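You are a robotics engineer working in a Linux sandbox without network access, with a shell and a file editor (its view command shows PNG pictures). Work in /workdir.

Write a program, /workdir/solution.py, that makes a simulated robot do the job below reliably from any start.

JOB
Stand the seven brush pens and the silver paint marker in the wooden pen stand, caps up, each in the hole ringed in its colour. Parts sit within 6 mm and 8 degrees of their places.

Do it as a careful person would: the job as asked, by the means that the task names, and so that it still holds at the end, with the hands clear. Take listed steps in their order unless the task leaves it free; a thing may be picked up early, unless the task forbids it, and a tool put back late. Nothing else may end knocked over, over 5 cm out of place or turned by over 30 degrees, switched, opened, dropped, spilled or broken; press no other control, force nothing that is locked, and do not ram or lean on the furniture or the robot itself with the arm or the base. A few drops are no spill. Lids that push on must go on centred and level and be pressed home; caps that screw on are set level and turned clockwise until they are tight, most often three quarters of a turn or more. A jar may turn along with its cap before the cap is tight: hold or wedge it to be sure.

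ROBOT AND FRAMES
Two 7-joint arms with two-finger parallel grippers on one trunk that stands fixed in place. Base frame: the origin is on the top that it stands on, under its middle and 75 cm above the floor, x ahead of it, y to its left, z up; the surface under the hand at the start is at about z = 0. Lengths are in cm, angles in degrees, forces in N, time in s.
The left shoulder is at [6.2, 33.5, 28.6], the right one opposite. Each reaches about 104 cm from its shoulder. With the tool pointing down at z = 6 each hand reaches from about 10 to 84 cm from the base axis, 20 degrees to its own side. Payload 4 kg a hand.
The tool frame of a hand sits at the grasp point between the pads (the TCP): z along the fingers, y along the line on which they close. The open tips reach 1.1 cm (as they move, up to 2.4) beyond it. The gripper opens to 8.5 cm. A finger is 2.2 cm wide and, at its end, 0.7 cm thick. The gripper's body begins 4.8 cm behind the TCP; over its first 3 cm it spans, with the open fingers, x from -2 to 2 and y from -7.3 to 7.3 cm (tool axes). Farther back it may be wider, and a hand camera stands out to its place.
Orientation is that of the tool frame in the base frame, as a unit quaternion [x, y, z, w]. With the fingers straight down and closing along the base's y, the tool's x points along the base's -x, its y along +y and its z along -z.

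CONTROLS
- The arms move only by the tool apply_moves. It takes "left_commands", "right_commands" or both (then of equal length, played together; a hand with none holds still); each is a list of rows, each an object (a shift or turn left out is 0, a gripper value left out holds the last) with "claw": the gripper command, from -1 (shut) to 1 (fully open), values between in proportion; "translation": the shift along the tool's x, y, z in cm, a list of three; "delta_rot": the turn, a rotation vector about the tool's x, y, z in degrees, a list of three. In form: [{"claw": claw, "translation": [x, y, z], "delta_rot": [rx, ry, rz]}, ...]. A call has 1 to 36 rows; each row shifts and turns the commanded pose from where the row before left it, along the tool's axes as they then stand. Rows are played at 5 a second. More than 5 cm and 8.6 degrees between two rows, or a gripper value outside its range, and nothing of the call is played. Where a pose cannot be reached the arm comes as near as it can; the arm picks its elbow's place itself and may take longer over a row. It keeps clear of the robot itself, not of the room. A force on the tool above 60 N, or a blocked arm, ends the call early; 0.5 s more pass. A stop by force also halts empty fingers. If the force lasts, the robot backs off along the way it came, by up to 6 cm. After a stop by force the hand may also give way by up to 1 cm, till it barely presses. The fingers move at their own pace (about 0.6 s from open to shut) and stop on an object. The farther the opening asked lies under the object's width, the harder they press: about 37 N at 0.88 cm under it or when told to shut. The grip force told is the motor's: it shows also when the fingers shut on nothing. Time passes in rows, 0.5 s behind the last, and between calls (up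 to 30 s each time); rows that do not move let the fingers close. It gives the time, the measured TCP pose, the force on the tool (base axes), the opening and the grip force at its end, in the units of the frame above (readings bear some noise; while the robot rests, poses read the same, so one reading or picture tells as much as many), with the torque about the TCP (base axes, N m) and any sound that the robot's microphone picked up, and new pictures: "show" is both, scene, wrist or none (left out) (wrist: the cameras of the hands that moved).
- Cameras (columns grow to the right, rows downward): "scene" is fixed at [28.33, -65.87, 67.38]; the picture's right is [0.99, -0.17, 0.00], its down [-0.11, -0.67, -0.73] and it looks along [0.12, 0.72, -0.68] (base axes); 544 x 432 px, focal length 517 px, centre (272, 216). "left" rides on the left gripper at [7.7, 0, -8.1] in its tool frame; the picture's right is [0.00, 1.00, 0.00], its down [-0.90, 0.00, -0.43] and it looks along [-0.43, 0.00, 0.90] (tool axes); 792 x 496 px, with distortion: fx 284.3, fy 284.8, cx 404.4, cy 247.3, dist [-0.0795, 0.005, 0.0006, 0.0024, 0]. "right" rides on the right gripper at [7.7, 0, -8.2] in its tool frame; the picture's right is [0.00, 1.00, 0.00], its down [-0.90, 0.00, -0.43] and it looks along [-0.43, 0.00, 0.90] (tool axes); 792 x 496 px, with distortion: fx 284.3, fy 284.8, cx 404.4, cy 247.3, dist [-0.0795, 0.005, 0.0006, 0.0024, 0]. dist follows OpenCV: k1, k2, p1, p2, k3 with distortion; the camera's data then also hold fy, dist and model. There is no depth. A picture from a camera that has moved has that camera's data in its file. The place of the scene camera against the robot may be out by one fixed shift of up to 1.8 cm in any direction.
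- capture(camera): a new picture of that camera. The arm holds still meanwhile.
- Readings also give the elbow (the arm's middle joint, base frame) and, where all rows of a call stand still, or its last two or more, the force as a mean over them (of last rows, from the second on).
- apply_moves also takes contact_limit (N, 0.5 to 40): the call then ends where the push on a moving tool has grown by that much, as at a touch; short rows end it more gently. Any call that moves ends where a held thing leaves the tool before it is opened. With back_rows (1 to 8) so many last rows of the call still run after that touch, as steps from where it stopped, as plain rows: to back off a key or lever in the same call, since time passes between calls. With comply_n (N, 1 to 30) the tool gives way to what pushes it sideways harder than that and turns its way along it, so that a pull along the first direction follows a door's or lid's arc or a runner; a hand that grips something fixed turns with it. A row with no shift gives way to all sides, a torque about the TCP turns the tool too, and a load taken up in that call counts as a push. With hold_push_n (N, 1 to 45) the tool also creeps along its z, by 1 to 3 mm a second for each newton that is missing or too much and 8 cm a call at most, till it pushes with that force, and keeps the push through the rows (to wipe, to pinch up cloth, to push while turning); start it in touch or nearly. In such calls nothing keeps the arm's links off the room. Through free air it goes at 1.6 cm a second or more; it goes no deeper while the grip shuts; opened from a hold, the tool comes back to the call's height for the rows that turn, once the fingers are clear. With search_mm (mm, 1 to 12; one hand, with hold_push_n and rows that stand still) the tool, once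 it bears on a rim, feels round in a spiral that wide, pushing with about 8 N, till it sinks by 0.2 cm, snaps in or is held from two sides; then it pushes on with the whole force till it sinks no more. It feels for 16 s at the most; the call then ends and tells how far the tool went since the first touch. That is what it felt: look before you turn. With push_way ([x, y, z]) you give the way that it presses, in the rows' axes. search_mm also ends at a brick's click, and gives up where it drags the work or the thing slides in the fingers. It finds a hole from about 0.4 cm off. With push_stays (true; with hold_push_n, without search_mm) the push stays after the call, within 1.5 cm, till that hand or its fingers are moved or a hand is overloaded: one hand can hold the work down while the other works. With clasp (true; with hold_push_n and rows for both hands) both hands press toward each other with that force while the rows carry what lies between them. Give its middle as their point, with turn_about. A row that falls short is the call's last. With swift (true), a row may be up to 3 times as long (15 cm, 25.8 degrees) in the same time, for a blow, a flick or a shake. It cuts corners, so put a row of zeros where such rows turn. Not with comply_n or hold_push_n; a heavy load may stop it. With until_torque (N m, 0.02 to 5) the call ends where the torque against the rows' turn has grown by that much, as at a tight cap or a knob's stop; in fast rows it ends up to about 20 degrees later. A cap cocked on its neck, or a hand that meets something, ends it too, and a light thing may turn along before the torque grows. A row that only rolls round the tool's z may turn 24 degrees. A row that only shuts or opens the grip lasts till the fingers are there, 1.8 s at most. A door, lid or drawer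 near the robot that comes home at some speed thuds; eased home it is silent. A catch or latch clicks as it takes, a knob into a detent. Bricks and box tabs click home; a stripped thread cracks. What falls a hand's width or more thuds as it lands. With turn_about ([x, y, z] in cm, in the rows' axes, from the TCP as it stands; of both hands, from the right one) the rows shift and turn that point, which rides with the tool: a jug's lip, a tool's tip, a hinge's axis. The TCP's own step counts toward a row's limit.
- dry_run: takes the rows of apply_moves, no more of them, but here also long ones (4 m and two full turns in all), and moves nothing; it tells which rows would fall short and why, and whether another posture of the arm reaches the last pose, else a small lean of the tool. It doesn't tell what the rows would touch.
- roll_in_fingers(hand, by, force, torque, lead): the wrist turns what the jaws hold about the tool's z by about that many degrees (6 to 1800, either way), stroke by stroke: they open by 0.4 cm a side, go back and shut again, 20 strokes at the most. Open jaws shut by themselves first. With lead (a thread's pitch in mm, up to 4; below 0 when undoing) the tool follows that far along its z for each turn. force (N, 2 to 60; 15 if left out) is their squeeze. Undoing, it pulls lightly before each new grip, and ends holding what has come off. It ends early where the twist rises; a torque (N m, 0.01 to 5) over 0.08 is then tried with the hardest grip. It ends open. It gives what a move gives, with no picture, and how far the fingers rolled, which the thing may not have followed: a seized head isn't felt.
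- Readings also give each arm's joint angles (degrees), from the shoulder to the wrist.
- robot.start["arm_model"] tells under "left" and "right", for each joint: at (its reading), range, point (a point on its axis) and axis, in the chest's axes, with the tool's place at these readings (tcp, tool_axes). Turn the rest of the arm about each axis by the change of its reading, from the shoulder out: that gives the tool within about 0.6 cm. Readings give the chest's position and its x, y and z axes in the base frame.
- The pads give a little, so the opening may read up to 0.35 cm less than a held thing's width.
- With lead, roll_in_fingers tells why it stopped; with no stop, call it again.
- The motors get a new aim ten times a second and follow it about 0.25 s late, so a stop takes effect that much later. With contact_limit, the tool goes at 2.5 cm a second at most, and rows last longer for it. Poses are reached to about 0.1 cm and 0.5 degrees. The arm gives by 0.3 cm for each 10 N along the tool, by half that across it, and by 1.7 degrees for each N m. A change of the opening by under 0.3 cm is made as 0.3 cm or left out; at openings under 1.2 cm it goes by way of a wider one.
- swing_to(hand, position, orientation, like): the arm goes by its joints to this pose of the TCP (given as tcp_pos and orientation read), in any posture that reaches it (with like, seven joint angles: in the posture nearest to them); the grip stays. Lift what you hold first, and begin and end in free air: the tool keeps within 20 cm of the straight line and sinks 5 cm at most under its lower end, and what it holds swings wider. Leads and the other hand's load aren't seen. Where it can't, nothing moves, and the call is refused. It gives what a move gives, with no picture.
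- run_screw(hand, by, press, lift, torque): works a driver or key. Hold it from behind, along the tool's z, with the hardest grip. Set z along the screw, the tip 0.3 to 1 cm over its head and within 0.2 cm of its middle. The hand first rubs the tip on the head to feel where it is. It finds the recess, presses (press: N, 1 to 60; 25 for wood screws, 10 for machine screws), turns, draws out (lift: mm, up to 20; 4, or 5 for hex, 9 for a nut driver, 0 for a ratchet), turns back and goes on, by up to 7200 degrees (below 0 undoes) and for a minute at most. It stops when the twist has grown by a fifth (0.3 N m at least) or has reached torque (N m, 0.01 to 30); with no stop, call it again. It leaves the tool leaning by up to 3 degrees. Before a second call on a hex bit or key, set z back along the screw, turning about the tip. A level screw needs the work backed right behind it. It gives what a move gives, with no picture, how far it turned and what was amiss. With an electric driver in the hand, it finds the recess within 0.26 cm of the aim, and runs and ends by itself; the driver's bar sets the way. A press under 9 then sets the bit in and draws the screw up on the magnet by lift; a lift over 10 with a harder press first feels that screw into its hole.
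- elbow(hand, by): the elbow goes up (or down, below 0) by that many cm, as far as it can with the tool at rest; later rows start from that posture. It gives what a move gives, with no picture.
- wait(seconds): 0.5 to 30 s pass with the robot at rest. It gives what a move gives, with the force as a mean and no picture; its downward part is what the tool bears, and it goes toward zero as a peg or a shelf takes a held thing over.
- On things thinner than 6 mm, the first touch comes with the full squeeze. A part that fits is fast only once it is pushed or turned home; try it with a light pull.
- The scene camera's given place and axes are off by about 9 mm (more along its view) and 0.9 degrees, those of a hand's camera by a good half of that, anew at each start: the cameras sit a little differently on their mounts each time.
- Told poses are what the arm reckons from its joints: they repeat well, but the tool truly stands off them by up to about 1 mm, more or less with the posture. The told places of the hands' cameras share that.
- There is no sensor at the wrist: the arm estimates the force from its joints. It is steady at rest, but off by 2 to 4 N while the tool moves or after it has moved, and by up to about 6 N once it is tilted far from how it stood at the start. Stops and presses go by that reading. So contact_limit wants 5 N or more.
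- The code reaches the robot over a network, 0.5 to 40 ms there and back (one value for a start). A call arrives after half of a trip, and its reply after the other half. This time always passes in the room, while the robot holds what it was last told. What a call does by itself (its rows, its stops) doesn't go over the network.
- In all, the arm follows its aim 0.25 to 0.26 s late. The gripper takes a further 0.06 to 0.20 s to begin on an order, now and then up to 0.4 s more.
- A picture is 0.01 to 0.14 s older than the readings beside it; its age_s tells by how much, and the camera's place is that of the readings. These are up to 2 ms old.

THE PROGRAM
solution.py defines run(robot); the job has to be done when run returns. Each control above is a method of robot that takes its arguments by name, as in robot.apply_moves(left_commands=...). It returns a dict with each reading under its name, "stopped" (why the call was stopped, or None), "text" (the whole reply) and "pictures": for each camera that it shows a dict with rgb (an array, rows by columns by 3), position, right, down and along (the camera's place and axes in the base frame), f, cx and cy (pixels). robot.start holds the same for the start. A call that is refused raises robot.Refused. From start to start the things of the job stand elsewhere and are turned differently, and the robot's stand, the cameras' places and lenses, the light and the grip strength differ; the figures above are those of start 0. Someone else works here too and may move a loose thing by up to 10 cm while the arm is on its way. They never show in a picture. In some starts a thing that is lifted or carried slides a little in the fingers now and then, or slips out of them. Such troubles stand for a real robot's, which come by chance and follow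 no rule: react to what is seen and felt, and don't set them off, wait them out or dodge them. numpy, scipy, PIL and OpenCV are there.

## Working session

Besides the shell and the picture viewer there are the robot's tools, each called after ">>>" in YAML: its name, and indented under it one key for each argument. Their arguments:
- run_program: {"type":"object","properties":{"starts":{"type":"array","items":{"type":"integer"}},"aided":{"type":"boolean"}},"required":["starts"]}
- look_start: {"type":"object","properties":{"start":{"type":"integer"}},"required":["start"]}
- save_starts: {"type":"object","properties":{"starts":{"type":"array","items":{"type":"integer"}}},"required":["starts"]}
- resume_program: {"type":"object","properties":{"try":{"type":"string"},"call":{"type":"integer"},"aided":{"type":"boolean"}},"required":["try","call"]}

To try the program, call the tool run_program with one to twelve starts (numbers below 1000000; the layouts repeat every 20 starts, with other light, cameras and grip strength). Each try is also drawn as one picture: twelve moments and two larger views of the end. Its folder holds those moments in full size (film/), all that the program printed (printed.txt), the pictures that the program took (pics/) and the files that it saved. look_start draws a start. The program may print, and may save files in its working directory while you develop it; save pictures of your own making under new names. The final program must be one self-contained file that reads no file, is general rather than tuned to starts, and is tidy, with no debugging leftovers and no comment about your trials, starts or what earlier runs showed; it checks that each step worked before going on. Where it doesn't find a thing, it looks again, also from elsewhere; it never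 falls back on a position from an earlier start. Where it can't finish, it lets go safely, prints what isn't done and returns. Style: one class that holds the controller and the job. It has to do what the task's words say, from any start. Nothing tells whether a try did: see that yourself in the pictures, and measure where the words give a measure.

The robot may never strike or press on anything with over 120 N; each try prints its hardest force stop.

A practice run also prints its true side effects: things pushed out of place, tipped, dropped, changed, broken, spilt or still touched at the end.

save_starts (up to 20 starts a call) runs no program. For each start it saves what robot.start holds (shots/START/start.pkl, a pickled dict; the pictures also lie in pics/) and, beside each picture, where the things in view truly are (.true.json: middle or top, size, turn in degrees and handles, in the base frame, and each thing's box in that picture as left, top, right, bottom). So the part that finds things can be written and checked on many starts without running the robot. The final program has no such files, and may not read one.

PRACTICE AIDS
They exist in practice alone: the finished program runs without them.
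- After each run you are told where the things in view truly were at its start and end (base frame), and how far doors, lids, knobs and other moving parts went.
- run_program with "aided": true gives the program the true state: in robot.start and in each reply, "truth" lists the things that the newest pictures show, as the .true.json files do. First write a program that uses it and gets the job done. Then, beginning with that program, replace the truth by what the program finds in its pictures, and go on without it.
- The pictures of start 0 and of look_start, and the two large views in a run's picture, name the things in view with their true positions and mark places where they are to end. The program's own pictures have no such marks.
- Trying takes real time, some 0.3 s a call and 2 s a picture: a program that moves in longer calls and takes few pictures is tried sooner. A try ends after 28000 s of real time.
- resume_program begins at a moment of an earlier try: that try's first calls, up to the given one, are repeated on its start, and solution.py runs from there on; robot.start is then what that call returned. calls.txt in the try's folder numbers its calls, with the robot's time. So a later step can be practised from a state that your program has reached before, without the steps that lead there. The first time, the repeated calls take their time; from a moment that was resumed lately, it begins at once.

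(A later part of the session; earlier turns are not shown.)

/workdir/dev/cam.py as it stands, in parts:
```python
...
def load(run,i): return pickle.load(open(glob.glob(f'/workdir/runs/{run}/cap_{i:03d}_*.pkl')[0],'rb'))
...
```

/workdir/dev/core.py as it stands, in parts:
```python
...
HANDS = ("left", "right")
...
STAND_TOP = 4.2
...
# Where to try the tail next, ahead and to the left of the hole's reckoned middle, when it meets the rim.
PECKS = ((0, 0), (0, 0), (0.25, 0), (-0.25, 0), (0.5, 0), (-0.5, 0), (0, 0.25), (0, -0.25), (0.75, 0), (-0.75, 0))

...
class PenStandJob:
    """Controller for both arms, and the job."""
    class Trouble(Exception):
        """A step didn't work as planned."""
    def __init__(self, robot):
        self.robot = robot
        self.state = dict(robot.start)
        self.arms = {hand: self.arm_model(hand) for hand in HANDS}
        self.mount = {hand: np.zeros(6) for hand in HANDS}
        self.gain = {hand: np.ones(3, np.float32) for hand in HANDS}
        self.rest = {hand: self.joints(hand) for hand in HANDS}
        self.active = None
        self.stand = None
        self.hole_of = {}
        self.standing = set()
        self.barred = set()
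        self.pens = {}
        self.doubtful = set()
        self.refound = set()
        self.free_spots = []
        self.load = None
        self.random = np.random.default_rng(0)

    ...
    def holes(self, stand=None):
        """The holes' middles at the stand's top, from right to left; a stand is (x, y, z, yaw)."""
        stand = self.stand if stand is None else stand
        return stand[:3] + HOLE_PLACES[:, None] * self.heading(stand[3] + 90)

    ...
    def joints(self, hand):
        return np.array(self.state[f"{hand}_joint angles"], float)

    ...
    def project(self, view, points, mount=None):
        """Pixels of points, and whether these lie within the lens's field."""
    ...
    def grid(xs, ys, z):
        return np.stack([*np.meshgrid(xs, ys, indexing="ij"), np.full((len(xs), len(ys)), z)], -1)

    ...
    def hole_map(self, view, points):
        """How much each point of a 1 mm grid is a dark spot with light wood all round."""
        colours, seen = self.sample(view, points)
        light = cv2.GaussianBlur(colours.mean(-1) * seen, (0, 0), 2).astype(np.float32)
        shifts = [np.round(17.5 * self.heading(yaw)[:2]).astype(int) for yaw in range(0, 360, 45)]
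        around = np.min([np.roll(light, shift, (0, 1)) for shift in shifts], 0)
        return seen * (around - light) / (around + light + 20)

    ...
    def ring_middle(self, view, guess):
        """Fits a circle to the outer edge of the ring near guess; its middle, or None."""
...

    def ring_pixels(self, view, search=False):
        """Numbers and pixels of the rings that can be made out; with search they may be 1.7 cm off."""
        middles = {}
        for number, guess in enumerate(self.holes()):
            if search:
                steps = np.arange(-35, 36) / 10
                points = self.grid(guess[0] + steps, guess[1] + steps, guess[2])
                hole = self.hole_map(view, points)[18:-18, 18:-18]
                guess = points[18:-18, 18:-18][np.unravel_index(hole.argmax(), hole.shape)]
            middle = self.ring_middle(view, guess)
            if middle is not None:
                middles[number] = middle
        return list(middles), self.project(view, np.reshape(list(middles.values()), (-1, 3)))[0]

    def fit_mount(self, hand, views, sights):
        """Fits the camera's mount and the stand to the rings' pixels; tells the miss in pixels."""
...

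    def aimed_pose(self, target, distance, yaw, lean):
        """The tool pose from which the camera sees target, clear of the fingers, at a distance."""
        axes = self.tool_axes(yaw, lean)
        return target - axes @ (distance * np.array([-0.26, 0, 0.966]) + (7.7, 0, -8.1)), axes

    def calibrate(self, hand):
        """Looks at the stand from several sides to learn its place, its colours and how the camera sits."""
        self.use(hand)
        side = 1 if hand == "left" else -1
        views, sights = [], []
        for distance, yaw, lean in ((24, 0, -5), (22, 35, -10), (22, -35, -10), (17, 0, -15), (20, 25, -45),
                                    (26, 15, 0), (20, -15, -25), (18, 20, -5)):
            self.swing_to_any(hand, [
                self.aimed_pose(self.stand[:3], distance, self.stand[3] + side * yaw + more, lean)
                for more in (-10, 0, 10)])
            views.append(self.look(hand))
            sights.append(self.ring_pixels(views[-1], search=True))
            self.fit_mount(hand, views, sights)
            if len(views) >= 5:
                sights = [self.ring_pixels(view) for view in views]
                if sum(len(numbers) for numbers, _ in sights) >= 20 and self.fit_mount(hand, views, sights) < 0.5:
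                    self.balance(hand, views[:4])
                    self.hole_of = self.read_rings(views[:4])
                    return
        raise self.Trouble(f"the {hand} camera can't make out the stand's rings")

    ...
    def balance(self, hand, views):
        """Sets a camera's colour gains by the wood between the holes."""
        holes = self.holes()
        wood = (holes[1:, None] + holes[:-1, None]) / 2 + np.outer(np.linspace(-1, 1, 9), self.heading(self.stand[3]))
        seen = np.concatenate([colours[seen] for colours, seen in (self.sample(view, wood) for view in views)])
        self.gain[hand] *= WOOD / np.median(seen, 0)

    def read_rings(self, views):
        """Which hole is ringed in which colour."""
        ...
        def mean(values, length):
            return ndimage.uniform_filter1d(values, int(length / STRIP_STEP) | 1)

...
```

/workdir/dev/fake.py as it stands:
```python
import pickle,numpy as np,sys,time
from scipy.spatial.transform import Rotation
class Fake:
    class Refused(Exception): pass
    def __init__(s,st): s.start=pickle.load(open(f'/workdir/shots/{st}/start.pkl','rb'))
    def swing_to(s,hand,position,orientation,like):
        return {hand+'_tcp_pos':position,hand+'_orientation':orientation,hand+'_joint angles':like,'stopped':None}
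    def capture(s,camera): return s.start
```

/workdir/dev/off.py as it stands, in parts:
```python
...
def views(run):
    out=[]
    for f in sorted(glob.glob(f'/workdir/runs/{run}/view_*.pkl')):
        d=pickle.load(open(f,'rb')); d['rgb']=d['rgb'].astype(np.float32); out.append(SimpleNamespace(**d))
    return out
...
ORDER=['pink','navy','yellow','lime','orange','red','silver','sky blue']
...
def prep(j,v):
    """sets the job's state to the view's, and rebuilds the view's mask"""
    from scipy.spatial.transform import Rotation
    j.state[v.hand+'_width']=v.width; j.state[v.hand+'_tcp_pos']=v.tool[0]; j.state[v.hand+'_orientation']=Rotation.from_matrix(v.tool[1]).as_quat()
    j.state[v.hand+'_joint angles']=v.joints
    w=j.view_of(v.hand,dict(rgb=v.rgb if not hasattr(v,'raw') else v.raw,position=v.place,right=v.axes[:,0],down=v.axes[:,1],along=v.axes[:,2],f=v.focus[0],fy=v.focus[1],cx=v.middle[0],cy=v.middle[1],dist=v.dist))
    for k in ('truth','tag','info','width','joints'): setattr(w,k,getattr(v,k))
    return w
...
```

```bash
cd /workdir/dev; python summ.py '015_*' | cut -c1-190
```

```text
== 015_start304 All eight pens stand in their holes.
 |  59.8 doubtful {'yellow'}
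 yellow |  59.8 find again yellow
 yellow |  70.1 measure_pen v 14 yellow score 0.69 moved [ 0.05 0.05 0. -0.53 0. ] err [-0.14 0.2 -0.02] truth ([38.2, -32.6, 0.6], 7.0, 90)
 yellow |  70.1 measure_pen v 14 yellow score 0.71 moved [ 0.02 0.02 -0.23 -0.29 1.71] err [-0.17 0.18 -0.27] truth ([38.2, -32.6, 0.6], 7.0, 90)
 silver |  126.2 pick v 18 silver score 0.90 moved [0.1 0.11 0. 0.59 0. ] err [-0.42 0.4 -0.02] truth ([31.4, 10.8, 0.6], -42.0, 90)
 pink |  385.9 pick v 37 pink score 0.35 moved [ 0.52 -0.93 0. -1.03 0. ] err [-0.04 0.25 -0.02] truth ([28.8, -28.6, 0.6], 18.0, 90)
 pink | Trouble: the pink pen isn't where it was.
 pink |  386.7 find again pink
 pink |  395.9 measure_pen v 39 pink score 0.73 moved [ 0. 0.02 0. -0.5 0. ] err [-0.23 0.19 -0.02] truth ([28.8, -28.6, 0.6], 18.0, 90)
 pink |  395.9 measure_pen v 39 pink score 0.75 moved [ 0.06 0.03 -0.17 -0.28 0.43] err [-0.17 0.19 -0.19] truth ([28.8, -28.6, 0.6], 18.0, 90)
== 015_start306 All eight pens stand in their holes.
== 015_start314 All eight pens stand in their holes.
 navy |  327.4 stop short by [ 0.04 -0.04 0.29] F [0.5, -0.5, 2.3] w 1.82 stopped in row 7 (left hand): the force on the tool changed 
 navy |  345.5 gauge v 32 q 0.76 tail shift [-0.09 -0.02 -0.07] tilt -0.1 err [-0.08 0. 0.09] 1
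 pink |  363.1 pick v 34 pink score 0.84 moved [ 0.56 -0.87 0. -4.32 0. ] err [ 0.27 0.2 -0.02] truth ([27.6, -14.0, 0.6], 18.0, 90)
 pink | Trouble: the pink pen isn't where it was.
 pink |  363.9 find again pink
 pink |  379.2 measure_pen v 36 pink score 0.64 moved [-0.02 -0. 0. 0.03 0. ] err [ 0.03 0. -0.02] truth ([27.6, -14.0, 0.6], 18.0, 90)
 pink |  379.2 measure_pen v 36 pink score 0.64 moved [ 0. 0.01 -0.05 0.03 -0.45] err [ 0.05 0.01 -0.07] truth ([27.6, -14.0, 0.6], 18.0, 90)
== 015_start315 All eight pens stand in their holes.
 |  57.1 doubtful {'navy'}
 navy |  57.1 find again navy
 navy |  70.4 measure_pen v 14 navy score 0.75 moved [ 0.02 -0.01 0. -0.26 0. ] err [ 0.07 0.07 -0.02] truth ([38.0, -20.6, 0.6], 5.0, 90)
 navy |  70.4 measure_pen v 14 navy score 0.75 moved [ 0.01 -0.01 0. -0.27 0.66] err [ 0.06 0.08 -0.02] truth ([38.0, -20.6, 0.6], 5.0, 90)
== 015_start316 All eight pens stand in their holes.
 pink |  117.9 gauge v 16 q 0.74 tail shift [ 0.05 -0. -0.2 ] tilt -0.2 err [ 0.03 -0.03 -0.15] 1
 navy |  161.1 gauge v 19 q 0.52 tail shift [-0.04 -0. -0.07] tilt 0.1 err [ 0.03 0.01 -0.05] 1
 sky blue |  200.6 gauge v 22 q 0.74 tail shift [ 0.1 -0.03 0.08] tilt -0.5 err [-0.02 0.04 -0.03] 1
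 yellow |  240.7 gauge v 25 q 0.75 tail shift [ 0.03 0. -0.23] tilt -0.1 err [ 0.04 0.04 -0.07] 1
 red |  276.9 gauge v 28 q 0.75 tail shift [-0.09 -0.05 -0.1 ] tilt 0.5 err [ 0.04 -0.01 -0.05] 0
 lime |  324.7 gauge v 31 q 0.74 tail shift [ 0.05 0.01 -0.02] tilt -0.2 err [-0.08 -0.04 -0.01] 0
 orange |  372.5 gauge v 34 q 0.76 tail shift [-0.01 -0. -0.12] tilt 0.0 err [ 0.07 0.01 -0.07] 1
== 015_start317 All eight pens stand in their holes.
 navy |  235.6 gauge v 22 q 0.76 tail shift [ 0.01 0. -0.05] tilt 0.0 err [-0.01 0. -0.2 ] 0
== 015_start318 All eight pens stand in their holes.
 navy |  80.8 gauge v 13 q 0.77 tail shift [-0.14 -0.08 -0.07] tilt -0.1 err [-0.09 -0.08 0.11] 0
== 015_start319 All eight pens stand in their holes.
 silver |  90.6 stop short by [0.02 0.07 4.22] F [1.0, 2.7, -1.9] w 1.12 stopped in row 7 (right hand): the force on the tool changed
 silver |  91.7 gauge v 14 q 0.82 tail shift [-0.03 0.02 -0.02] tilt 0.2 err [-0.05 0.09 0.25] 1
 sky blue |  110.9 pick v 16 sky blue score 0.75 moved [ 0.06 0.02 0. -0.62 0. ] err [ 0.32 0.03 -0.02] truth ([33.9, 16.1, 0.6], -25.0, 90)
 sky blue |  126.2 gauge v 17 q 0.75 tail shift [-0.16 0.09 -0.07] tilt 0.1 err [-0.14 0.12 0.26] 0
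 sky blue |  129.6 stop short by [-0.02 0.05 4.11] F [1.6, 2.9, -2.4] w 1.04 stopped in row 7 (right hand): the force on the tool changed
 sky blue |  130.7 gauge v 18 q 0.75 tail shift [ 0.01 -0. 0.02] tilt 0.0 err [-0.13 0.14 0.21] 0
 sky blue |  133.9 stop short by [ 0.02 -0.07 4.22] F [2.6, 1.1, -0.9] w 1.04 stopped in row 7 (right hand): the force on the tool changed
 sky blue |  135.0 gauge v 19 q 0.75 tail shift [-0.02 0.01 -0.03] tilt 0.2 err [-0.09 0.14 0.22] 0
 sky blue |  138.5 stop short by [0.05 0.08 4.19] F [1.4, 1.9, -1.4] w 1.04 stopped in row 8 (right hand): the force on the tool changed
 sky blue |  139.6 gauge v 20 q 0.75 tail shift [-0.02 0.01 0.07] tilt 0.2 err [-0.06 0.05 0.25] 1
 yellow |  170.4 pick v 22 yellow score 0.82 moved [-0.05 -0.06 0. 3.22 0. ] err [ 0.31 0.12 -0.02] truth ([40.6, -23.9, 0.6], 3.0, 90)
 lime |  226.9 gauge v 26 q 0.74 tail shift [-0.15 0.09 -0.03] tilt 0.2 err [-0.07 0.06 0.22] 1
 red |  285.7 pick v 31 red score 0.77 moved [-0.02 0.08 0. -0.35 0. ] err [ 0.38 0.08 -0.02] truth ([28.6, 10.6, 0.6], -8.0, 90)
 navy |  350.1 gauge v 36 q 0.51 tail shift [ 0.06 0.03 -0.05] tilt -0.3 err [ 0.09 -0.07 -0.02] 1
 pink |  367.1 pick v 38 pink score 0.38 moved [ 0.46 -1.32 0. -3.05 0. ] err [ 0.13 0.34 -0.02] truth ([34.1, -19.1, 0.6], 19.0, 90)
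 pink | Trouble: the pink pen isn't where it was.
 pink |  367.9 find again pink
 pink |  376.7 measure_pen v 40 pink score 0.77 moved [ 0. -0.03 0. -0.23 0. ] err [ 0.43 0.11 -0.02] truth ([34.1, -19.1, 0.6], 19.0, 90)
 pink |  376.7 measure_pen v 40 pink score 0.79 moved [ 0.02 -0. -0.02 -0.18 -0.8 ] err [0.41 0.12 0.11] truth ([34.1, -19.1, 0.6], 19.0, 90)
 pink |  401.2 gauge v 42 q 0.75 tail shift [ 0.04 0.02 -0.2 ] tilt -0.2 err [ 0.13 0.02 -0.01] 0
pick [ 0.82  0.02  0.04 -0.02] [0.09 0.16 0.13 0.  ] gauge [ 0.9  -0.04  0.03 -0.  ] [0.12 0.08 0.05 0.15] stands [0.46   0.5235 0.63  ]
```

```bash
cd /workdir; grep -h "stand \[" runs/015_*/log.txt runs/013_*/log.txt | cut -c1-215; grep -A22 "PEN sky" runs/015_start319/log.txt | cut -c1-170
```

```text
  46.4 stand [44.76 -8.92  3.95  1.03] {'left': array([-0.1 , -0.62, -0.12, -0.26,  0.04, -0.21]), 'right': array([-0.29, -0.35, -0.03,  0.16,  0.74, -0.51])} {'left': array([0.96, 0.96, 0.93], dtype=float32), 'righ
  55.6 stand [44.94 -8.95  4.26 -0.07] {'left': array([-0.27, -0.01,  0.71,  0.23, -0.43,  0.  ]), 'right': array([ 0.14,  0.04,  0.12, -0.42, -0.5 , -0.09])} {'left': array([1.05, 1.03, 0.93], dtype=float32), 'righ
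  42.8 stand [44.91  5.95  4.19 -0.17] {'left': array([ 0.4 , -0.23, -0.99, -0.58, -0.36,  0.12]), 'right': array([-0.76,  0.27,  0.11, -0.34, -0.06, -0.15])} {'left': array([0.94, 0.93, 0.9 ], dtype=float32), 'righ
  41.8 stand [44.97  6.02  4.2   0.14] {'left': array([ 0.03, -0.  ,  0.28,  0.56, -0.05,  0.08]), 'right': array([-0.02, -0.32, -0.33, -0.41,  0.16, -0.47])} {'left': array([0.96, 0.95, 0.95], dtype=float32), 'righ
  43.6 stand [44.94 -4.    4.23  0.17] {'left': array([ 0.57,  0.28, -0.85,  0.07, -0.05,  0.22]), 'right': array([-0.12,  0.02, -1.07, -0.26,  0.5 , -0.87])} {'left': array([0.88, 0.9 , 0.9 ], dtype=float32), 'righ
  44.7 stand [45.03  1.11  4.11  0.39] {'left': array([ 0.62,  0.01,  0.05, -0.11,  0.14, -0.04]), 'right': array([ 0.07,  0.14, -0.42, -0.09,  0.2 , -0.72])} {'left': array([0.88, 0.92, 0.98], dtype=float32), 'righ
  42.8 stand [49.95  0.94  4.41 -0.07] {'left': array([-0.02, -0.04,  0.2 , -0.11,  0.47, -0.35]), 'right': array([ 0.05,  0.14, -0.07, -0.35,  0.28,  0.18])} {'left': array([0.95, 0.9 , 0.83], dtype=float32), 'righ
  43.0 stand [50.18  1.08  4.42 -0.55] {'left': array([ 0.46,  0.4 , -0.42,  0.09,  0.07,  0.02]), 'right': array([ 0.55, -0.17, -1.05, -0.62, -0.14,  0.76])} {'left': array([0.95, 0.92, 0.85], dtype=float32), 'righ
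  44.0 stand [44.9  -4.01  4.23 -0.05] {'left': array([-0.22, -0.64, -0.81, -0.34,  0.32,  0.39]), 'right': array([-0.32,  0.23,  0.14, -0.23,  0.15,  0.33])} {'left': array([1.03, 1.01, 0.98], dtype=float32), 'righ
  41.6 stand [50.02  1.    4.19  0.11] {'left': array([ 0.31,  0.28, -1.06, -0.32,  0.12, -0.28]), 'right': array([ 0.74, -0.17, -0.58,  0.11,  0.4 , -0.43])} {'left': array([1.1 , 1.08, 1.03], dtype=float32), 'righ
  42.0 stand [49.98  0.96  4.22  0.07] {'left': array([-0.37, -0.18,  0.24, -0.46,  0.94,  0.17]), 'right': array([-0.16, -0.16,  0.48, -0.49,  0.34,  0.05])} {'left': array([1.1 , 1.13, 1.13], dtype=float32), 'righ
  43.2 stand [45.01  5.96  4.15 -0.04] {'left': array([-0.06, -0.02,  0.01, -0.82,  0.74, -0.29]), 'right': array([-0.23,  0.13, -0.06, -0.65,  0.14, -0.03])} {'left': array([1.13, 1.08, 0.97], dtype=float32), 'righ
  43.5 stand [45.05 -8.99  4.28  0.33] {'left': array([-0.14, -0.28,  0.38, -0.61,  0.12, -0.58]), 'right': array([ 0.15, -0.04,  0.25,  0.01,  1.1 , -0.51])} {'left': array([1.  , 0.99, 0.94], dtype=float32), 'righ
  42.7 stand [50.05  6.01  4.25  0.17] {'left': array([ 0.37, -0.39,  0.74, -0.24, -0.12, -0.02]), 'right': array([ 0.33, -0.17, -0.39,  0.02, -0.24, -0.32])} {'left': array([0.83, 0.88, 0.88], dtype=float32), 'righ
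  43.7 stand [44.99 -9.07  4.2  -0.07] {'left': array([ 0.58,  0.26, -0.43,  0.4 , -0.12, -0.05]), 'right': array([0.16, 0.07, 0.28, 0.2 , 0.15, 0.23])} {'left': array([0.93, 0.9 , 0.82], dtype=float32), 'right': ar
  41.7 stand [50.04  0.96  4.17  0.18] {'left': array([-0.05, -0.12,  0.56, -0.48, -0.39,  0.02]), 'right': array([ 0.36,  0.04, -1.67, -0.09,  0.26, -0.21])} {'left': array([1.07, 1.08, 1.07], dtype=float32), 'righ
 107.8 PEN sky blue
 107.8   pick right lean 25 grasp 7.4 cost 139 [ 34.61  15.9    0.58 335.37   0.  ]
 110.9     pick v 16 sky blue score 0.75 moved [ 0.06  0.02  0.   -0.62  0.  ] err [ 0.32  0.03 -0.02] truth ([33.9, 16.1, 0.6], -25.0, 90)
 126.2     gauge v 17 q 0.75 tail shift [-0.16  0.09 -0.07] tilt 0.1 err [-0.14  0.12  0.26] 0
 129.6     stop short by [-0.02  0.05  4.11] F [1.6, 2.9, -2.4] w 1.04 stopped in row 7 (right hand): the force on the tool changed
 130.7     gauge v 18 q 0.75 tail shift [ 0.01 -0.    0.02] tilt 0.0 err [-0.13  0.14  0.21] 0
 133.9     stop short by [ 0.02 -0.07  4.22] F [2.6, 1.1, -0.9] w 1.04 stopped in row 7 (right hand): the force on the tool changed
 135.0     gauge v 19 q 0.75 tail shift [-0.02  0.01 -0.03] tilt 0.2 err [-0.09  0.14  0.22] 0
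 138.5     stop short by [0.05 0.08 4.19] F [1.4, 1.9, -1.4] w 1.04 stopped in row 8 (right hand): the force on the tool changed
 139.6     gauge v 20 q 0.75 tail shift [-0.02  0.01  0.07] tilt 0.2 err [-0.06  0.05  0.25] 1
 144.4     stop short by [-0.09  0.02  2.74] F [2.1, 2.6, -1.8] w 1.04 stopped in row 15 (right hand): the force on the tool change
 149.0     let go, tail at [50.04 15.11  0.89]
 161.4     stands v 21 sky blue score 0.69 moved [ 0.   -0.08  0.24  0.   -1.49] err [ 0.31 -0.01  0.24] truth ([50.0, 15.0, 7.1], -30.0, 0)
 161.4 PEN yellow
 161.4   pick right lean 25 grasp 8.2 cost 214 [ 41.46 -23.69   0.58 359.98   0.  ]
 170.4     pick v 22 yellow score 0.82 moved [-0.05 -0.06  0.    3.22  0.  ] err [ 0.31  0.12 -0.02] truth ([40.6, -23.9, 0.6], 3.0, 90)
 186.9     gauge v 23 q 0.98 tail shift [-0.1   0.06 -0.1 ] tilt 0.4 err [0.   0.07 0.18] 0
 191.7     stop short by [-0.07  0.09  2.67] F [0.8, 1.4, -3.2] w 1.04 stopped in row 15 (right hand): the force on the tool change
 195.9     let go, tail at [50.13 -4.94  0.82]
 202.8     stands v 24 yellow score 0.69 moved [-0.    0.07  0.41  0.    0.84] err [0.12 0.16 0.41] truth ([50.0, -5.0, 7.1], -30.0, 0)
 202.8 PEN lime
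 202.8   pick right lean 25 grasp 7.4 cost 204 [ 40.12   2.21   0.58 265.39   0.  ]
 209.3     pick v 25 lime score 0.83 moved [-0.01 -0.19  0.   -0.94  0.  ] err [ 0.26 -0.18 -0.02] truth ([39.9, 2.7, 0.6], 265.0, 90)
```

```bash
cd /workdir/dev; export OMP_NUM_THREADS=1 OPENBLAS_NUM_THREADS=1; grep -E "PEN|gauge|stop short|let go" ../runs/015_start304/log.txt | cut -c1-120 | head -24; cat > dbg21.py <<'E'
from off import *
from core import *
for run in sys.argv[1:]:
    V=views(run); j=PenStandJob(fake.Fake(int(run.split('start')[1])%20))
    for h in HANDS:
        us=[u for u in V if u.hand==h and u.tag=='calibrate']
        j.stand=us[0].stand.copy(); vs=[]; ss=[]
        for u in us:
            vs.append(prep(j,u)); ss.append(j.ring_pixels(vs[-1],search=True)); j.fit_mount(h,vs,ss)
        ss=[j.ring_pixels(v) for v in vs]; m=j.fit_mount(h,vs,ss)
        print(run,h,j.stand,j.mount[h],'miss %.2f'%m,[len(s[0]) for s in ss])
        print('    mean res',[ (j.project(v,j.holes()[s[0]])[0]-s[1]).mean(0).round(1).tolist() for v,s in zip(vs,ss)])
E
python dbg21.py 015_start304 015_start319 015_start317 015_start306
```

```text
  59.8 PEN yellow
  91.5     gauge v 16 q 0.99 tail shift [-0.02  0.01 -0.02] tilt 0.5 err [-0.16  0.   -0.32] 1
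  96.4     stop short by [-0.01 -0.01  2.55] F [-3.7, 1.6, 1.0] w 1.06 stopped in row 15 (right hand): the force on the 
 115.3     let go, tail at [ 44.6  -15.08   0.12]
 122.7 PEN silver
 140.9     gauge v 19 q 0.84 tail shift [ 0.17 -0.09  0.03] tilt -0.4 err [-0.04  0.09 -0.23] 1
 145.5     stop short by [-0.02  0.03  3.12] F [-2.9, 2.0, 1.4] w 1.12 stopped in row 12 (right hand): the force on the 
 149.9     let go, tail at [44.79  1.07  0.36]
 156.7 PEN sky blue
 176.5     gauge v 22 q 0.99 tail shift [ 0.05 -0.01 -0.03] tilt 0.2 err [-0.08  0.02 -0.35] 1
 183.8     stop short by [0.01 0.04 0.47] F [-2.6, 1.6, 3.3] w 1.06 stopped in row 25 (right hand): the force on the too
 183.8     let go, tail at [44.59  5.07  0.25]
 191.7 PEN red
 212.1     gauge v 25 q 0.99 tail shift [ 0.03 -0.02 -0.13] tilt 0.4 err [-0.08  0.01 -0.37] 1
 219.1     stop short by [0.04 0.07 0.53] F [-3.0, 2.5, 4.1] w 1.06 stopped in row 25 (right hand): the force on the too
 219.1     let go, tail at [44.69 -2.88  0.28]
 226.8 PEN lime
 265.4     gauge v 28 q 0.99 tail shift [-0.14 -0.    0.02] tilt 0.1 err [-0.12  0.05 -0.09] 0
 272.3     stop short by [-0.02 -0.07  0.81] F [0.7, -0.4, 0.3] w 1.06 stopped in row 25 (left hand): the force on the t
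 272.3     let go, tail at [ 44.81 -11.01   0.57]
 279.2 PEN orange
 311.3     gauge v 31 q 0.99 tail shift [-0.04 -0.01 -0.07] tilt -0.5 err [-0.06 -0.03 -0.07] 1
 318.1     stop short by [0.17 0.05 0.81] F [0.8, -3.7, -0.5] w 1.06 stopped in row 25 (left hand): the force on the too
 318.1     let go, tail at [44.85 -6.92  0.55]
015_start304 left [44.95 -8.99  4.23  0.1 ] [-0.1  -0.62 -0.12 -0.26  0.04 -0.21] miss 0.06 [8, 8, 8, 8, 8]
    mean res [[0.0, 0.1], [0.0, -0.1], [-0.1, 0.0], [0.1, -0.0], [-0.1, -0.0]]
015_start304 right [44.76 -8.92  3.95  1.03] [-0.29 -0.35 -0.03  0.16  0.74 -0.51] miss 0.24 [8, 8, 8, 8, 8]
    mean res [[0.4, 0.3], [0.1, -0.1], [-0.4, -0.3], [0.2, 0.0], [-0.4, 0.1]]
015_start319 left [50.17  0.96  4.21  0.05] [ 0.46  0.4  -0.42  0.09  0.07  0.02] miss 0.08 [8, 8, 8, 8, 8]
    mean res [[-0.1, -0.0], [0.2, -0.0], [-0.1, 0.1], [0.1, 0.0], [-0.1, -0.0]]
015_start319 right [50.18  1.08  4.42 -0.55] [ 0.55 -0.17 -1.05 -0.62 -0.14  0.76] miss 0.17 [8, 8, 8, 8, 8]
    mean res [[-1.0, -0.1], [-0.0, -0.0], [0.5, 0.1], [-0.1, 0.1], [0.3, -0.1]]
015_start317 left [44.96  0.99  4.06  0.17] [ 0.62  0.01  0.05 -0.11  0.14 -0.04] miss 0.15 [8, 8, 8, 8, 8]
    mean res [[-0.2, -0.2], [0.1, 0.1], [0.3, 0.0], [-0.1, -0.1], [-0.2, 0.2]]
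015_start317 right [45.03  1.11  4.11  0.39] [ 0.07  0.14 -0.42 -0.09  0.2  -0.72] miss 0.14 [8, 8, 8, 8, 8]
    mean res [[0.3, -0.1], [0.0, 0.1], [-0.3, 0.1], [0.2, -0.0], [-0.2, -0.1]]
015_start306 left [45.01 -8.98  4.16 -0.07] [-0.27 -0.01  0.71  0.23 -0.43  0.  ] miss 0.08 [8, 8, 8, 8, 8]
    mean res [[-0.2, -0.0], [0.0, 0.0], [0.1, 0.1], [-0.1, -0.0], [0.1, -0.0]]
015_start306 right [44.94 -8.95  4.26 -0.07] [ 0.14  0.04  0.12 -0.42 -0.5  -0.09] miss 0.08 [8, 8, 8, 8, 8]
    mean res [[0.1, -0.0], [-0.0, -0.0], [-0.1, 0.0], [0.1, -0.0], [-0.0, 0.0]]
```

```bash
cd /workdir; python - <<'E'
import json,glob,numpy as np
for r in sorted(glob.glob('runs/015_*'))+sorted(glob.glob('runs/013_*')):
    o=[]
    for h in ('left','right'):
        a=[json.load(open(f)).get('age_s') for f in sorted(glob.glob(f'{r}/pics/*_{h}.json'))[1:6]]
        o.append(a)
    print(r[-3:],o)
print(open(glob.glob('runs/015_start304/pics/02*_right.json')[0]).read()[:900])
E
```

```text
304 [[0.025, 0.041, 0.048, 0.037, 0.047], [0.035, 0.038, 0.019, 0.039, 0.034]]
306 [[0.038, 0.034, 0.024, 0.04, 0.022], [0.048, 0.037, 0.05, 0.026, 0.048]]
314 [[0.016, 0.021, 0.016, 0.025, 0.046], [0.031, 0.02, 0.041, 0.042, 0.019]]
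315 [[0.031, 0.02, 0.038, 0.017, 0.034], [0.022, 0.041, 0.039, 0.041, 0.025]]
316 [[0.078, 0.08, 0.086, 0.091, 0.109], [0.095, 0.107, 0.08, 0.088, 0.083]]
317 [[0.028, 0.04, 0.031, 0.042, 0.049], [0.045, 0.027, 0.048, 0.036, 0.045]]
318 [[0.118, 0.117, 0.121, 0.103, 0.134], [0.124, 0.119, 0.124, 0.116, 0.129]]
319 [[0.116, 0.115, 0.127, 0.12, 0.127], [0.132, 0.126, 0.129, 0.115, 0.141]]
100 [[0.05, 0.04, 0.034, 0.051, 0.051], [0.053, 0.03, 0.049, 0.041, 0.026]]
101 [[0.046, 0.036, 0.024, 0.036, 0.04], [0.054, 0.054, 0.031, 0.031, 0.047]]
102 [[0.043, 0.023, 0.032, 0.039, 0.037], [0.021, 0.038, 0.048, 0.021, 0.035]]
103 [[0.017, 0.014, 0.045, 0.045, 0.024], [0.042, 0.026, 0.03, 0.023, 0.041]]
104 [[0.036, 0.025, 0.036, 0.029, 0.036], [0.054, 0.042, 0.04, 0.022, 0.043]]
105 [[0.033, 0.018, 0.051, 0.049, 0.034], [0.03, 0.039, 0.018, 0.026, 0.037]]
106 [[0.045, 0.053, 0.042, 0.035, 0.051], [0.043, 0.044, 0.04, 0.044, 0.042]]
107 [[0.048, 0.047, 0.05, 0.026, 0.028], [0.053, 0.039, 0.025, 0.045, 0.047]]
{"position": [36.27, -10.8, 18.92], "right": [-0.2186, 0.9758, 0.0023], "down": [0.7403, 0.1642, 0.6519], "along": [0.6358, 0.1442, -0.7583], "f": 284.3, "cx": 404.4, "cy": 247.3, "fy": 284.8, "dist": [-0.0795, 0.005, 0.0006, 0.0024, 0], "model": "radial", "age_s": 0.039}
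```

```bash
cd /workdir/dev; export OMP_NUM_THREADS=1 OPENBLAS_NUM_THREADS=1; cat > dbg22.py <<'E'
from off import *
from core import *
for run in sys.argv[1:]:
    V=views(run)
    for u in V[:10]:
        P,R=u.tool
        print(run[-3:],u.hand,(R.T@(u.place-P)).round(3).tolist(),Rotation.from_matrix(R.T@u.axes).as_euler('ZYX',degrees=True).round(2),u.joints.round())
E
python dbg22.py 015_start304 015_start319
```

```text
304 left [7.742, -0.004, -8.145] [ 89.96   0.04 -25.56] [ 48.  39.  -2.  71.   6.  67. 119.]
304 left [7.735, -0.007, -8.147] [ 89.89   0.08 -25.61] [51. 40. -2. 74. 12. 64. 98.]
304 left [7.722, -0.077, -8.138] [ 89.91   0.13 -25.44] [ 32.  39. -31.  82.  29.  57. 135.]
304 left [7.723, -0.083, -8.148] [ 89.89   0.13 -25.51] [ 43.  40. -14.  86.  27.  47. 119.]
304 left [7.72, -0.007, -8.209] [ 89.99   0.08 -25.53] [ 68.  45. -14.  92.  63.  67.  48.]
304 right [7.726, -0.037, -8.157] [ 90.02   0.16 -25.55] [ 34.  24.  -0.  98.   5.  54. 134.]
304 right [7.696, -0.033, -8.179] [ 89.94   0.08 -25.39] [ 38.  25.   1. 102.  11.  49. 111.]
304 right [7.707, 0.004, -8.163] [ 89.89   0.02 -25.48] [  0.  29. -46. 106.  32.  47. 144.]
304 right [7.729, -0.001, -8.186] [ 89.92   0.09 -25.53] [ 24.  27. -15. 113.  26.  30. 134.]
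304 right [7.691, -0.005, -8.176] [ 89.97   0.08 -25.52] [ 68.  38.  -1. 109.  54.  60.  38.]
319 left [7.714, 0.009, -8.176] [ 89.97   0.02 -25.54] [ 39.  35.  -0.  78.   4.  63. 129.]
319 left [7.739, -0.007, -8.165] [ 90.11   0.02 -25.48] [ 42.  36.   0.  82.  11.  59. 108.]
319 left [7.709, -0.05, -8.149] [ 89.99   0.07 -25.49] [ 10.  40. -45.  88.  37.  57. 139.]
319 left [7.709, -0.032, -8.157] [ 90.02   0.08 -25.48] [ 20.  39. -32.  94.  40.  45. 120.]
319 left [7.741, -0.015, -8.17] [ 90.02   0.07 -25.58] [65. 46. -1. 89. 50. 67. 49.]
319 right [7.732, -0.002, -8.168] [ 89.99   0.13 -25.55] [ 37.  36.  -4.  77.   6.  63. 138.]
319 right [7.747, -0.02, -8.173] [ 89.99   0.15 -25.53] [ 43.  37.   1.  80.  10.  59. 108.]
319 right [7.719, 0.028, -8.163] [ 90.01   0.01 -25.59] [ 13.  41. -45.  86.  38.  58. 138.]
319 right [7.686, 0.022, -8.149] [ 90.04   0.14 -25.54] [ 24.  41. -31.  90.  40.  49. 114.]
319 right [7.717, -0.023, -8.177] [ 90.15   0.07 -25.51] [67. 44. -1. 94. 55. 61. 50.]
```

```bash
cd /workdir/dev; export OMP_NUM_THREADS=1 OPENBLAS_NUM_THREADS=1; cat > dbg23.py <<'E'
from off import *
from core import *
import os
if not os.path.exists('/tmp/cal.pkl'):
    D={}
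    for run in sorted(os.path.basename(r) for p in ('012','013','015') for r in glob.glob(f'/workdir/runs/{p}_*')):
        V=views(run)[:14]; j=PenStandJob(fake.Fake(int(run.split('start')[1])%20)); out=[]
        for h in HANDS:
            us=[u for u in V if u.hand==h and u.tag=='calibrate']
            j.stand=us[0].stand.copy(); vs=[]; ss=[]
            for u in us:
                vs.append(prep(j,u)); ss.append(j.ring_pixels(vs[-1],search=True)); j.fit_mount(h,vs,ss)
            ss=[j.ring_pixels(v) for v in vs]; m=j.fit_mount(h,vs,ss)
            for v,s in zip(vs,ss): v.rgb=v.free=None; v.sight=s; out.append(v)
        D[run]=(out,j.stand.copy())
    pickle.dump(D,open('/tmp/cal.pkl','wb'))
D=pickle.load(open('/tmp/cal.pkl','rb')); j=PenStandJob(fake.Fake(0))
def fit(vs,st,wz,wm,nuis=0):
    def f(g):
        H=j.holes(g[12:16]); m=dict(left=g[:6],right=g[6:12])
        r=[(j.project(v,H[v.sight[0]],m[v.hand]+(g[16+6*i:22+6*i] if nuis else 0))[0]-v.sight[1]).ravel() for i,v in enumerate(vs)]
        return np.concatenate([wm*g[:12],[wz*(g[14]-STAND_TOP)],nuis*g[16:]]+r)
    return least_squares(f,np.concatenate([np.zeros(12),st,np.zeros(6*len(vs)*(nuis>0))]),loss='soft_l1',f_scale=0.5).x
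for name,fn in dict(old=lambda vs,st:np.r_[np.zeros(12),st],joint=lambda vs,st:fit(vs,st,1,.3),jz=lambda vs,st:fit(vs,st,20,.3),jzm=lambda vs,st:fit(vs,st,20,1.),nuis=lambda vs,st:fit(vs,st,5,.2,2)).items():
    E=[]
    for run,(vs,st) in D.items():
        g=fn(vs,st)[12:16]; true=np.array([round(g[0]/5)*5,round((g[1]-1)/5)*5+1,4.2,0])
        E.append(np.r_[g-true,np.linalg.norm((j.holes(g)-j.holes(true))[:,:2],axis=1).max()])
    E=np.array(E); print(name,'rms',np.sqrt((E**2).mean(0)).round(3).tolist(),'worst',np.sort(E[:,4])[-4:],flush=True)
E
python dbg23.py
```

```text
old rms [0.085, 0.051, 0.108, 0.33, 0.169] worst [0.14 0.17 0.32 0.5 ]
joint rms [0.068, 0.041, 0.092, 0.208, 0.119] worst [0.14 0.16 0.22 0.28]
jz rms [0.065, 0.041, 0.073, 0.204, 0.116] worst [0.14 0.15 0.21 0.26]
jzm rms [0.065, 0.041, 0.073, 0.184, 0.111] worst [0.14 0.15 0.2  0.25]
nuis rms [0.063, 0.038, 0.006, 0.087, 0.088] worst [0.09 0.11 0.18 0.18]
```

```bash
cd /workdir/dev; export OMP_NUM_THREADS=1 OPENBLAS_NUM_THREADS=1; python - <<'E'
s=open('core.py').read()
a=s.index('    def ring_pixels('); b=s.index('    def aimed_pose(')
s=s[:a]+'''    def mark_rings(self, view, search=False):
        """Notes in a view the rings that can be made out and their pixels; with search they may be 1.7 cm off."""
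        middles = {}
        for number, guess in enumerate(self.holes()):
            if search:
                steps = np.arange(-35, 36) / 10
                points = self.grid(guess[0] + steps, guess[1] + steps, guess[2])
                hole = self.hole_map(view, points)[18:-18, 18:-18]
                guess = points[18:-18, 18:-18][np.unravel_index(hole.argmax(), hole.shape)]
            middle = self.ring_middle(view, guess)
            if middle is not None:
                middles[number] = middle
        view.rings = list(middles)
        view.pixels = self.project(view, np.reshape(list(middles.values()), (-1, 3)))[0]

    def fit_stand(self):
        """Fits the stand and the cameras' mounts to the rings' pixels; tells the miss in pixels.

        Each view's told pose may be a little out, too."""
        def misses(guess):
            holes, mounts, errors = self.holes(guess[:4]), guess[4:16].reshape(2, 6), guess[16:].reshape(-1, 6)
            pixels = [self.project(view, holes[view.rings], mounts[HANDS.index(view.hand)] + error)[0] - view.pixels
                      for view, error in zip(self.stand_views, errors)]
            return np.concatenate([[5 * (guess[2] - STAND_TOP)], 0.2 * mounts.ravel(), 2 * errors.ravel(),
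                                   np.concatenate(pixels).ravel()])

        guess = np.concatenate([self.stand, *self.mount.values(), np.zeros(6 * len(self.stand_views))])
        fit = least_squares(misses, guess, loss="soft_l1", f_scale=0.5, ftol=1e-4)
        self.stand, self.mount = fit.x[:4], dict(zip(HANDS, fit.x[4:16].reshape(2, 6)))
        return np.median(np.abs(fit.fun[len(guess) - 3:]))

'''+s[b:]
a=s.index('        views, sights = [], []\n'); b=s.index('''        raise self.Trouble(f"the {hand} camera can't''')
s=s[:a]+'''        views = []
        for distance, yaw, lean in ((24, 0, -5), (22, 35, -10), (22, -35, -10), (17, 0, -15), (20, 25, -45),
                                    (26, 15, 0), (20, -15, -25), (18, 20, -5)):
            self.swing_to_any(hand, [
                self.aimed_pose(self.stand[:3], distance, self.stand[3] + side * yaw + more, lean)
                for more in (-10, 0, 10)])
            views.append(self.look(hand))
            self.mark_rings(views[-1], search=True)
            if views[-1].rings:
                self.stand_views.append(views[-1])
                self.fit_stand()
            if len(views) >= 5:
                for view in views:
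                    self.mark_rings(view)
                if sum(len(view.rings) for view in views) >= 20 and self.fit_stand() < 0.5:
                    self.balance(hand, views[:4])
                    self.hole_of = self.read_rings(views[:4])
                    return
'''+s[b:]
s=s.replace('''        self.stand = None
        self.hole_of = {}''','''        self.stand = None
        self.stand_views = []
        self.hole_of = {}''')
s=s.replace('''PECKS = ((0, 0), (0, 0), (0.25, 0), (-0.25, 0), (0.5, 0), (-0.5, 0), (0, 0.25), (0, -0.25), (0.75, 0), (-0.75, 0))''',
'''PECKS = ((0, 0), (0, 0), (0.25, 0), (-0.25, 0), (0, 0.25), (0, -0.25), (0.5, 0), (-0.5, 0),
         *product((0.3, -0.3), repeat=2), (0.75, 0), (-0.75, 0))''')
open('core.py','w').write(s)
E
cat > dbg24.py <<'E'
from off import *
from core import *
import time,os
class J(PenStandJob):
    def swing_to_any(s,*a,**k): pass
    def use(s,h): pass
    def look(s,h): return prep(s,s.Q[h].pop(0))
for run in sys.argv[1:]:
    V=views(run)[:14]; j=J(fake.Fake(int(run.split('start')[1])%20)); j.Q={h:[u for u in V if u.hand==h and u.tag=='calibrate'] for h in HANDS}
    j.stand=V[0].stand.copy(); t=time.process_time()
    for h in HANDS: j.calibrate(h)
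    print(run[-3:],j.stand,*j.mount.values(),'%.2f'%j.fit_stand(),[j.hole_of[c] for c in ORDER]==list(range(8)),round(time.process_time()-t,1))
E
python dbg24.py $(cd ../runs; ls -d 015_* 013_start10[0-3])
```

```text
100 [44.97 -4.    4.2  -0.  ] [-0.07 -0.61 -0.87 -0.27 -0.03  0.57] [-0.33  0.23  0.2  -0.31  0.2   0.3 ] 0.02 True 2.8
101 [50.03  1.03  4.2  -0.09] [ 0.4   0.25 -0.96 -0.24 -0.18 -0.01] [ 0.82 -0.17 -0.59  0.08  0.24 -0.3 ] 0.02 True 2.7
102 [50.03  1.    4.21 -0.06] [-0.3  -0.18  0.23 -0.35  0.74  0.33] [-0.09 -0.13  0.52 -0.44  0.25  0.13] 0.02 True 2.9
103 [45.03  6.    4.2  -0.  ] [ 0.09  0.02  0.06 -0.68  0.33  0.07] [-0.2   0.27 -0.07 -0.39  0.16 -0.07] 0.02 True 2.7
304 [44.87 -8.94  4.2   0.17] [-0.07 -0.63 -0.13 -0.11  0.1  -0.25] [-0.13 -0.2  -0.16 -0.1   0.19  0.14] 0.02 True 2.8
306 [44.98 -8.97  4.2   0.02] [-0.29  0.01  0.66  0.28 -0.36 -0.05] [ 0.1   0.07  0.2  -0.3  -0.43 -0.17] 0.02 True 2.5
314 [44.97  6.06  4.21 -0.07] [ 0.43 -0.3  -0.9  -0.44 -0.49  0.28] [-0.65  0.43  0.15 -0.05 -0.   -0.23] 0.02 True 2.7
315 [44.99  6.08  4.2  -0.02] [-0.02  0.03  0.29  0.66 -0.01  0.08] [ 0.07 -0.31 -0.32 -0.41  0.05 -0.36] 0.02 True 2.5
316 [44.93 -4.    4.2   0.01] [ 0.62  0.33 -0.81  0.18 -0.15  0.22] [-0.09 -0.02 -1.05 -0.3   0.42 -0.75] 0.02 True 2.9
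317 [45.01  1.05  4.19  0.09] [ 0.73  0.12 -0.01 -0.11  0.02  0.01] [ 0.07  0.16 -0.48 -0.11 -0.01 -0.49] 0.02 True 2.7
318 [49.93  1.    4.21 -0.06] [ 0.   -0.15  0.3  -0.08  0.28 -0.19] [ 0.16  0.03  0.07 -0.25  0.17  0.13] 0.02 True 2.6
319 [50.16  0.98  4.2  -0.1 ] [ 0.48  0.4  -0.41  0.16  0.02  0.15] [ 0.34 -0.26 -0.88 -0.44  0.2   0.44] 0.02 True 2.8
```

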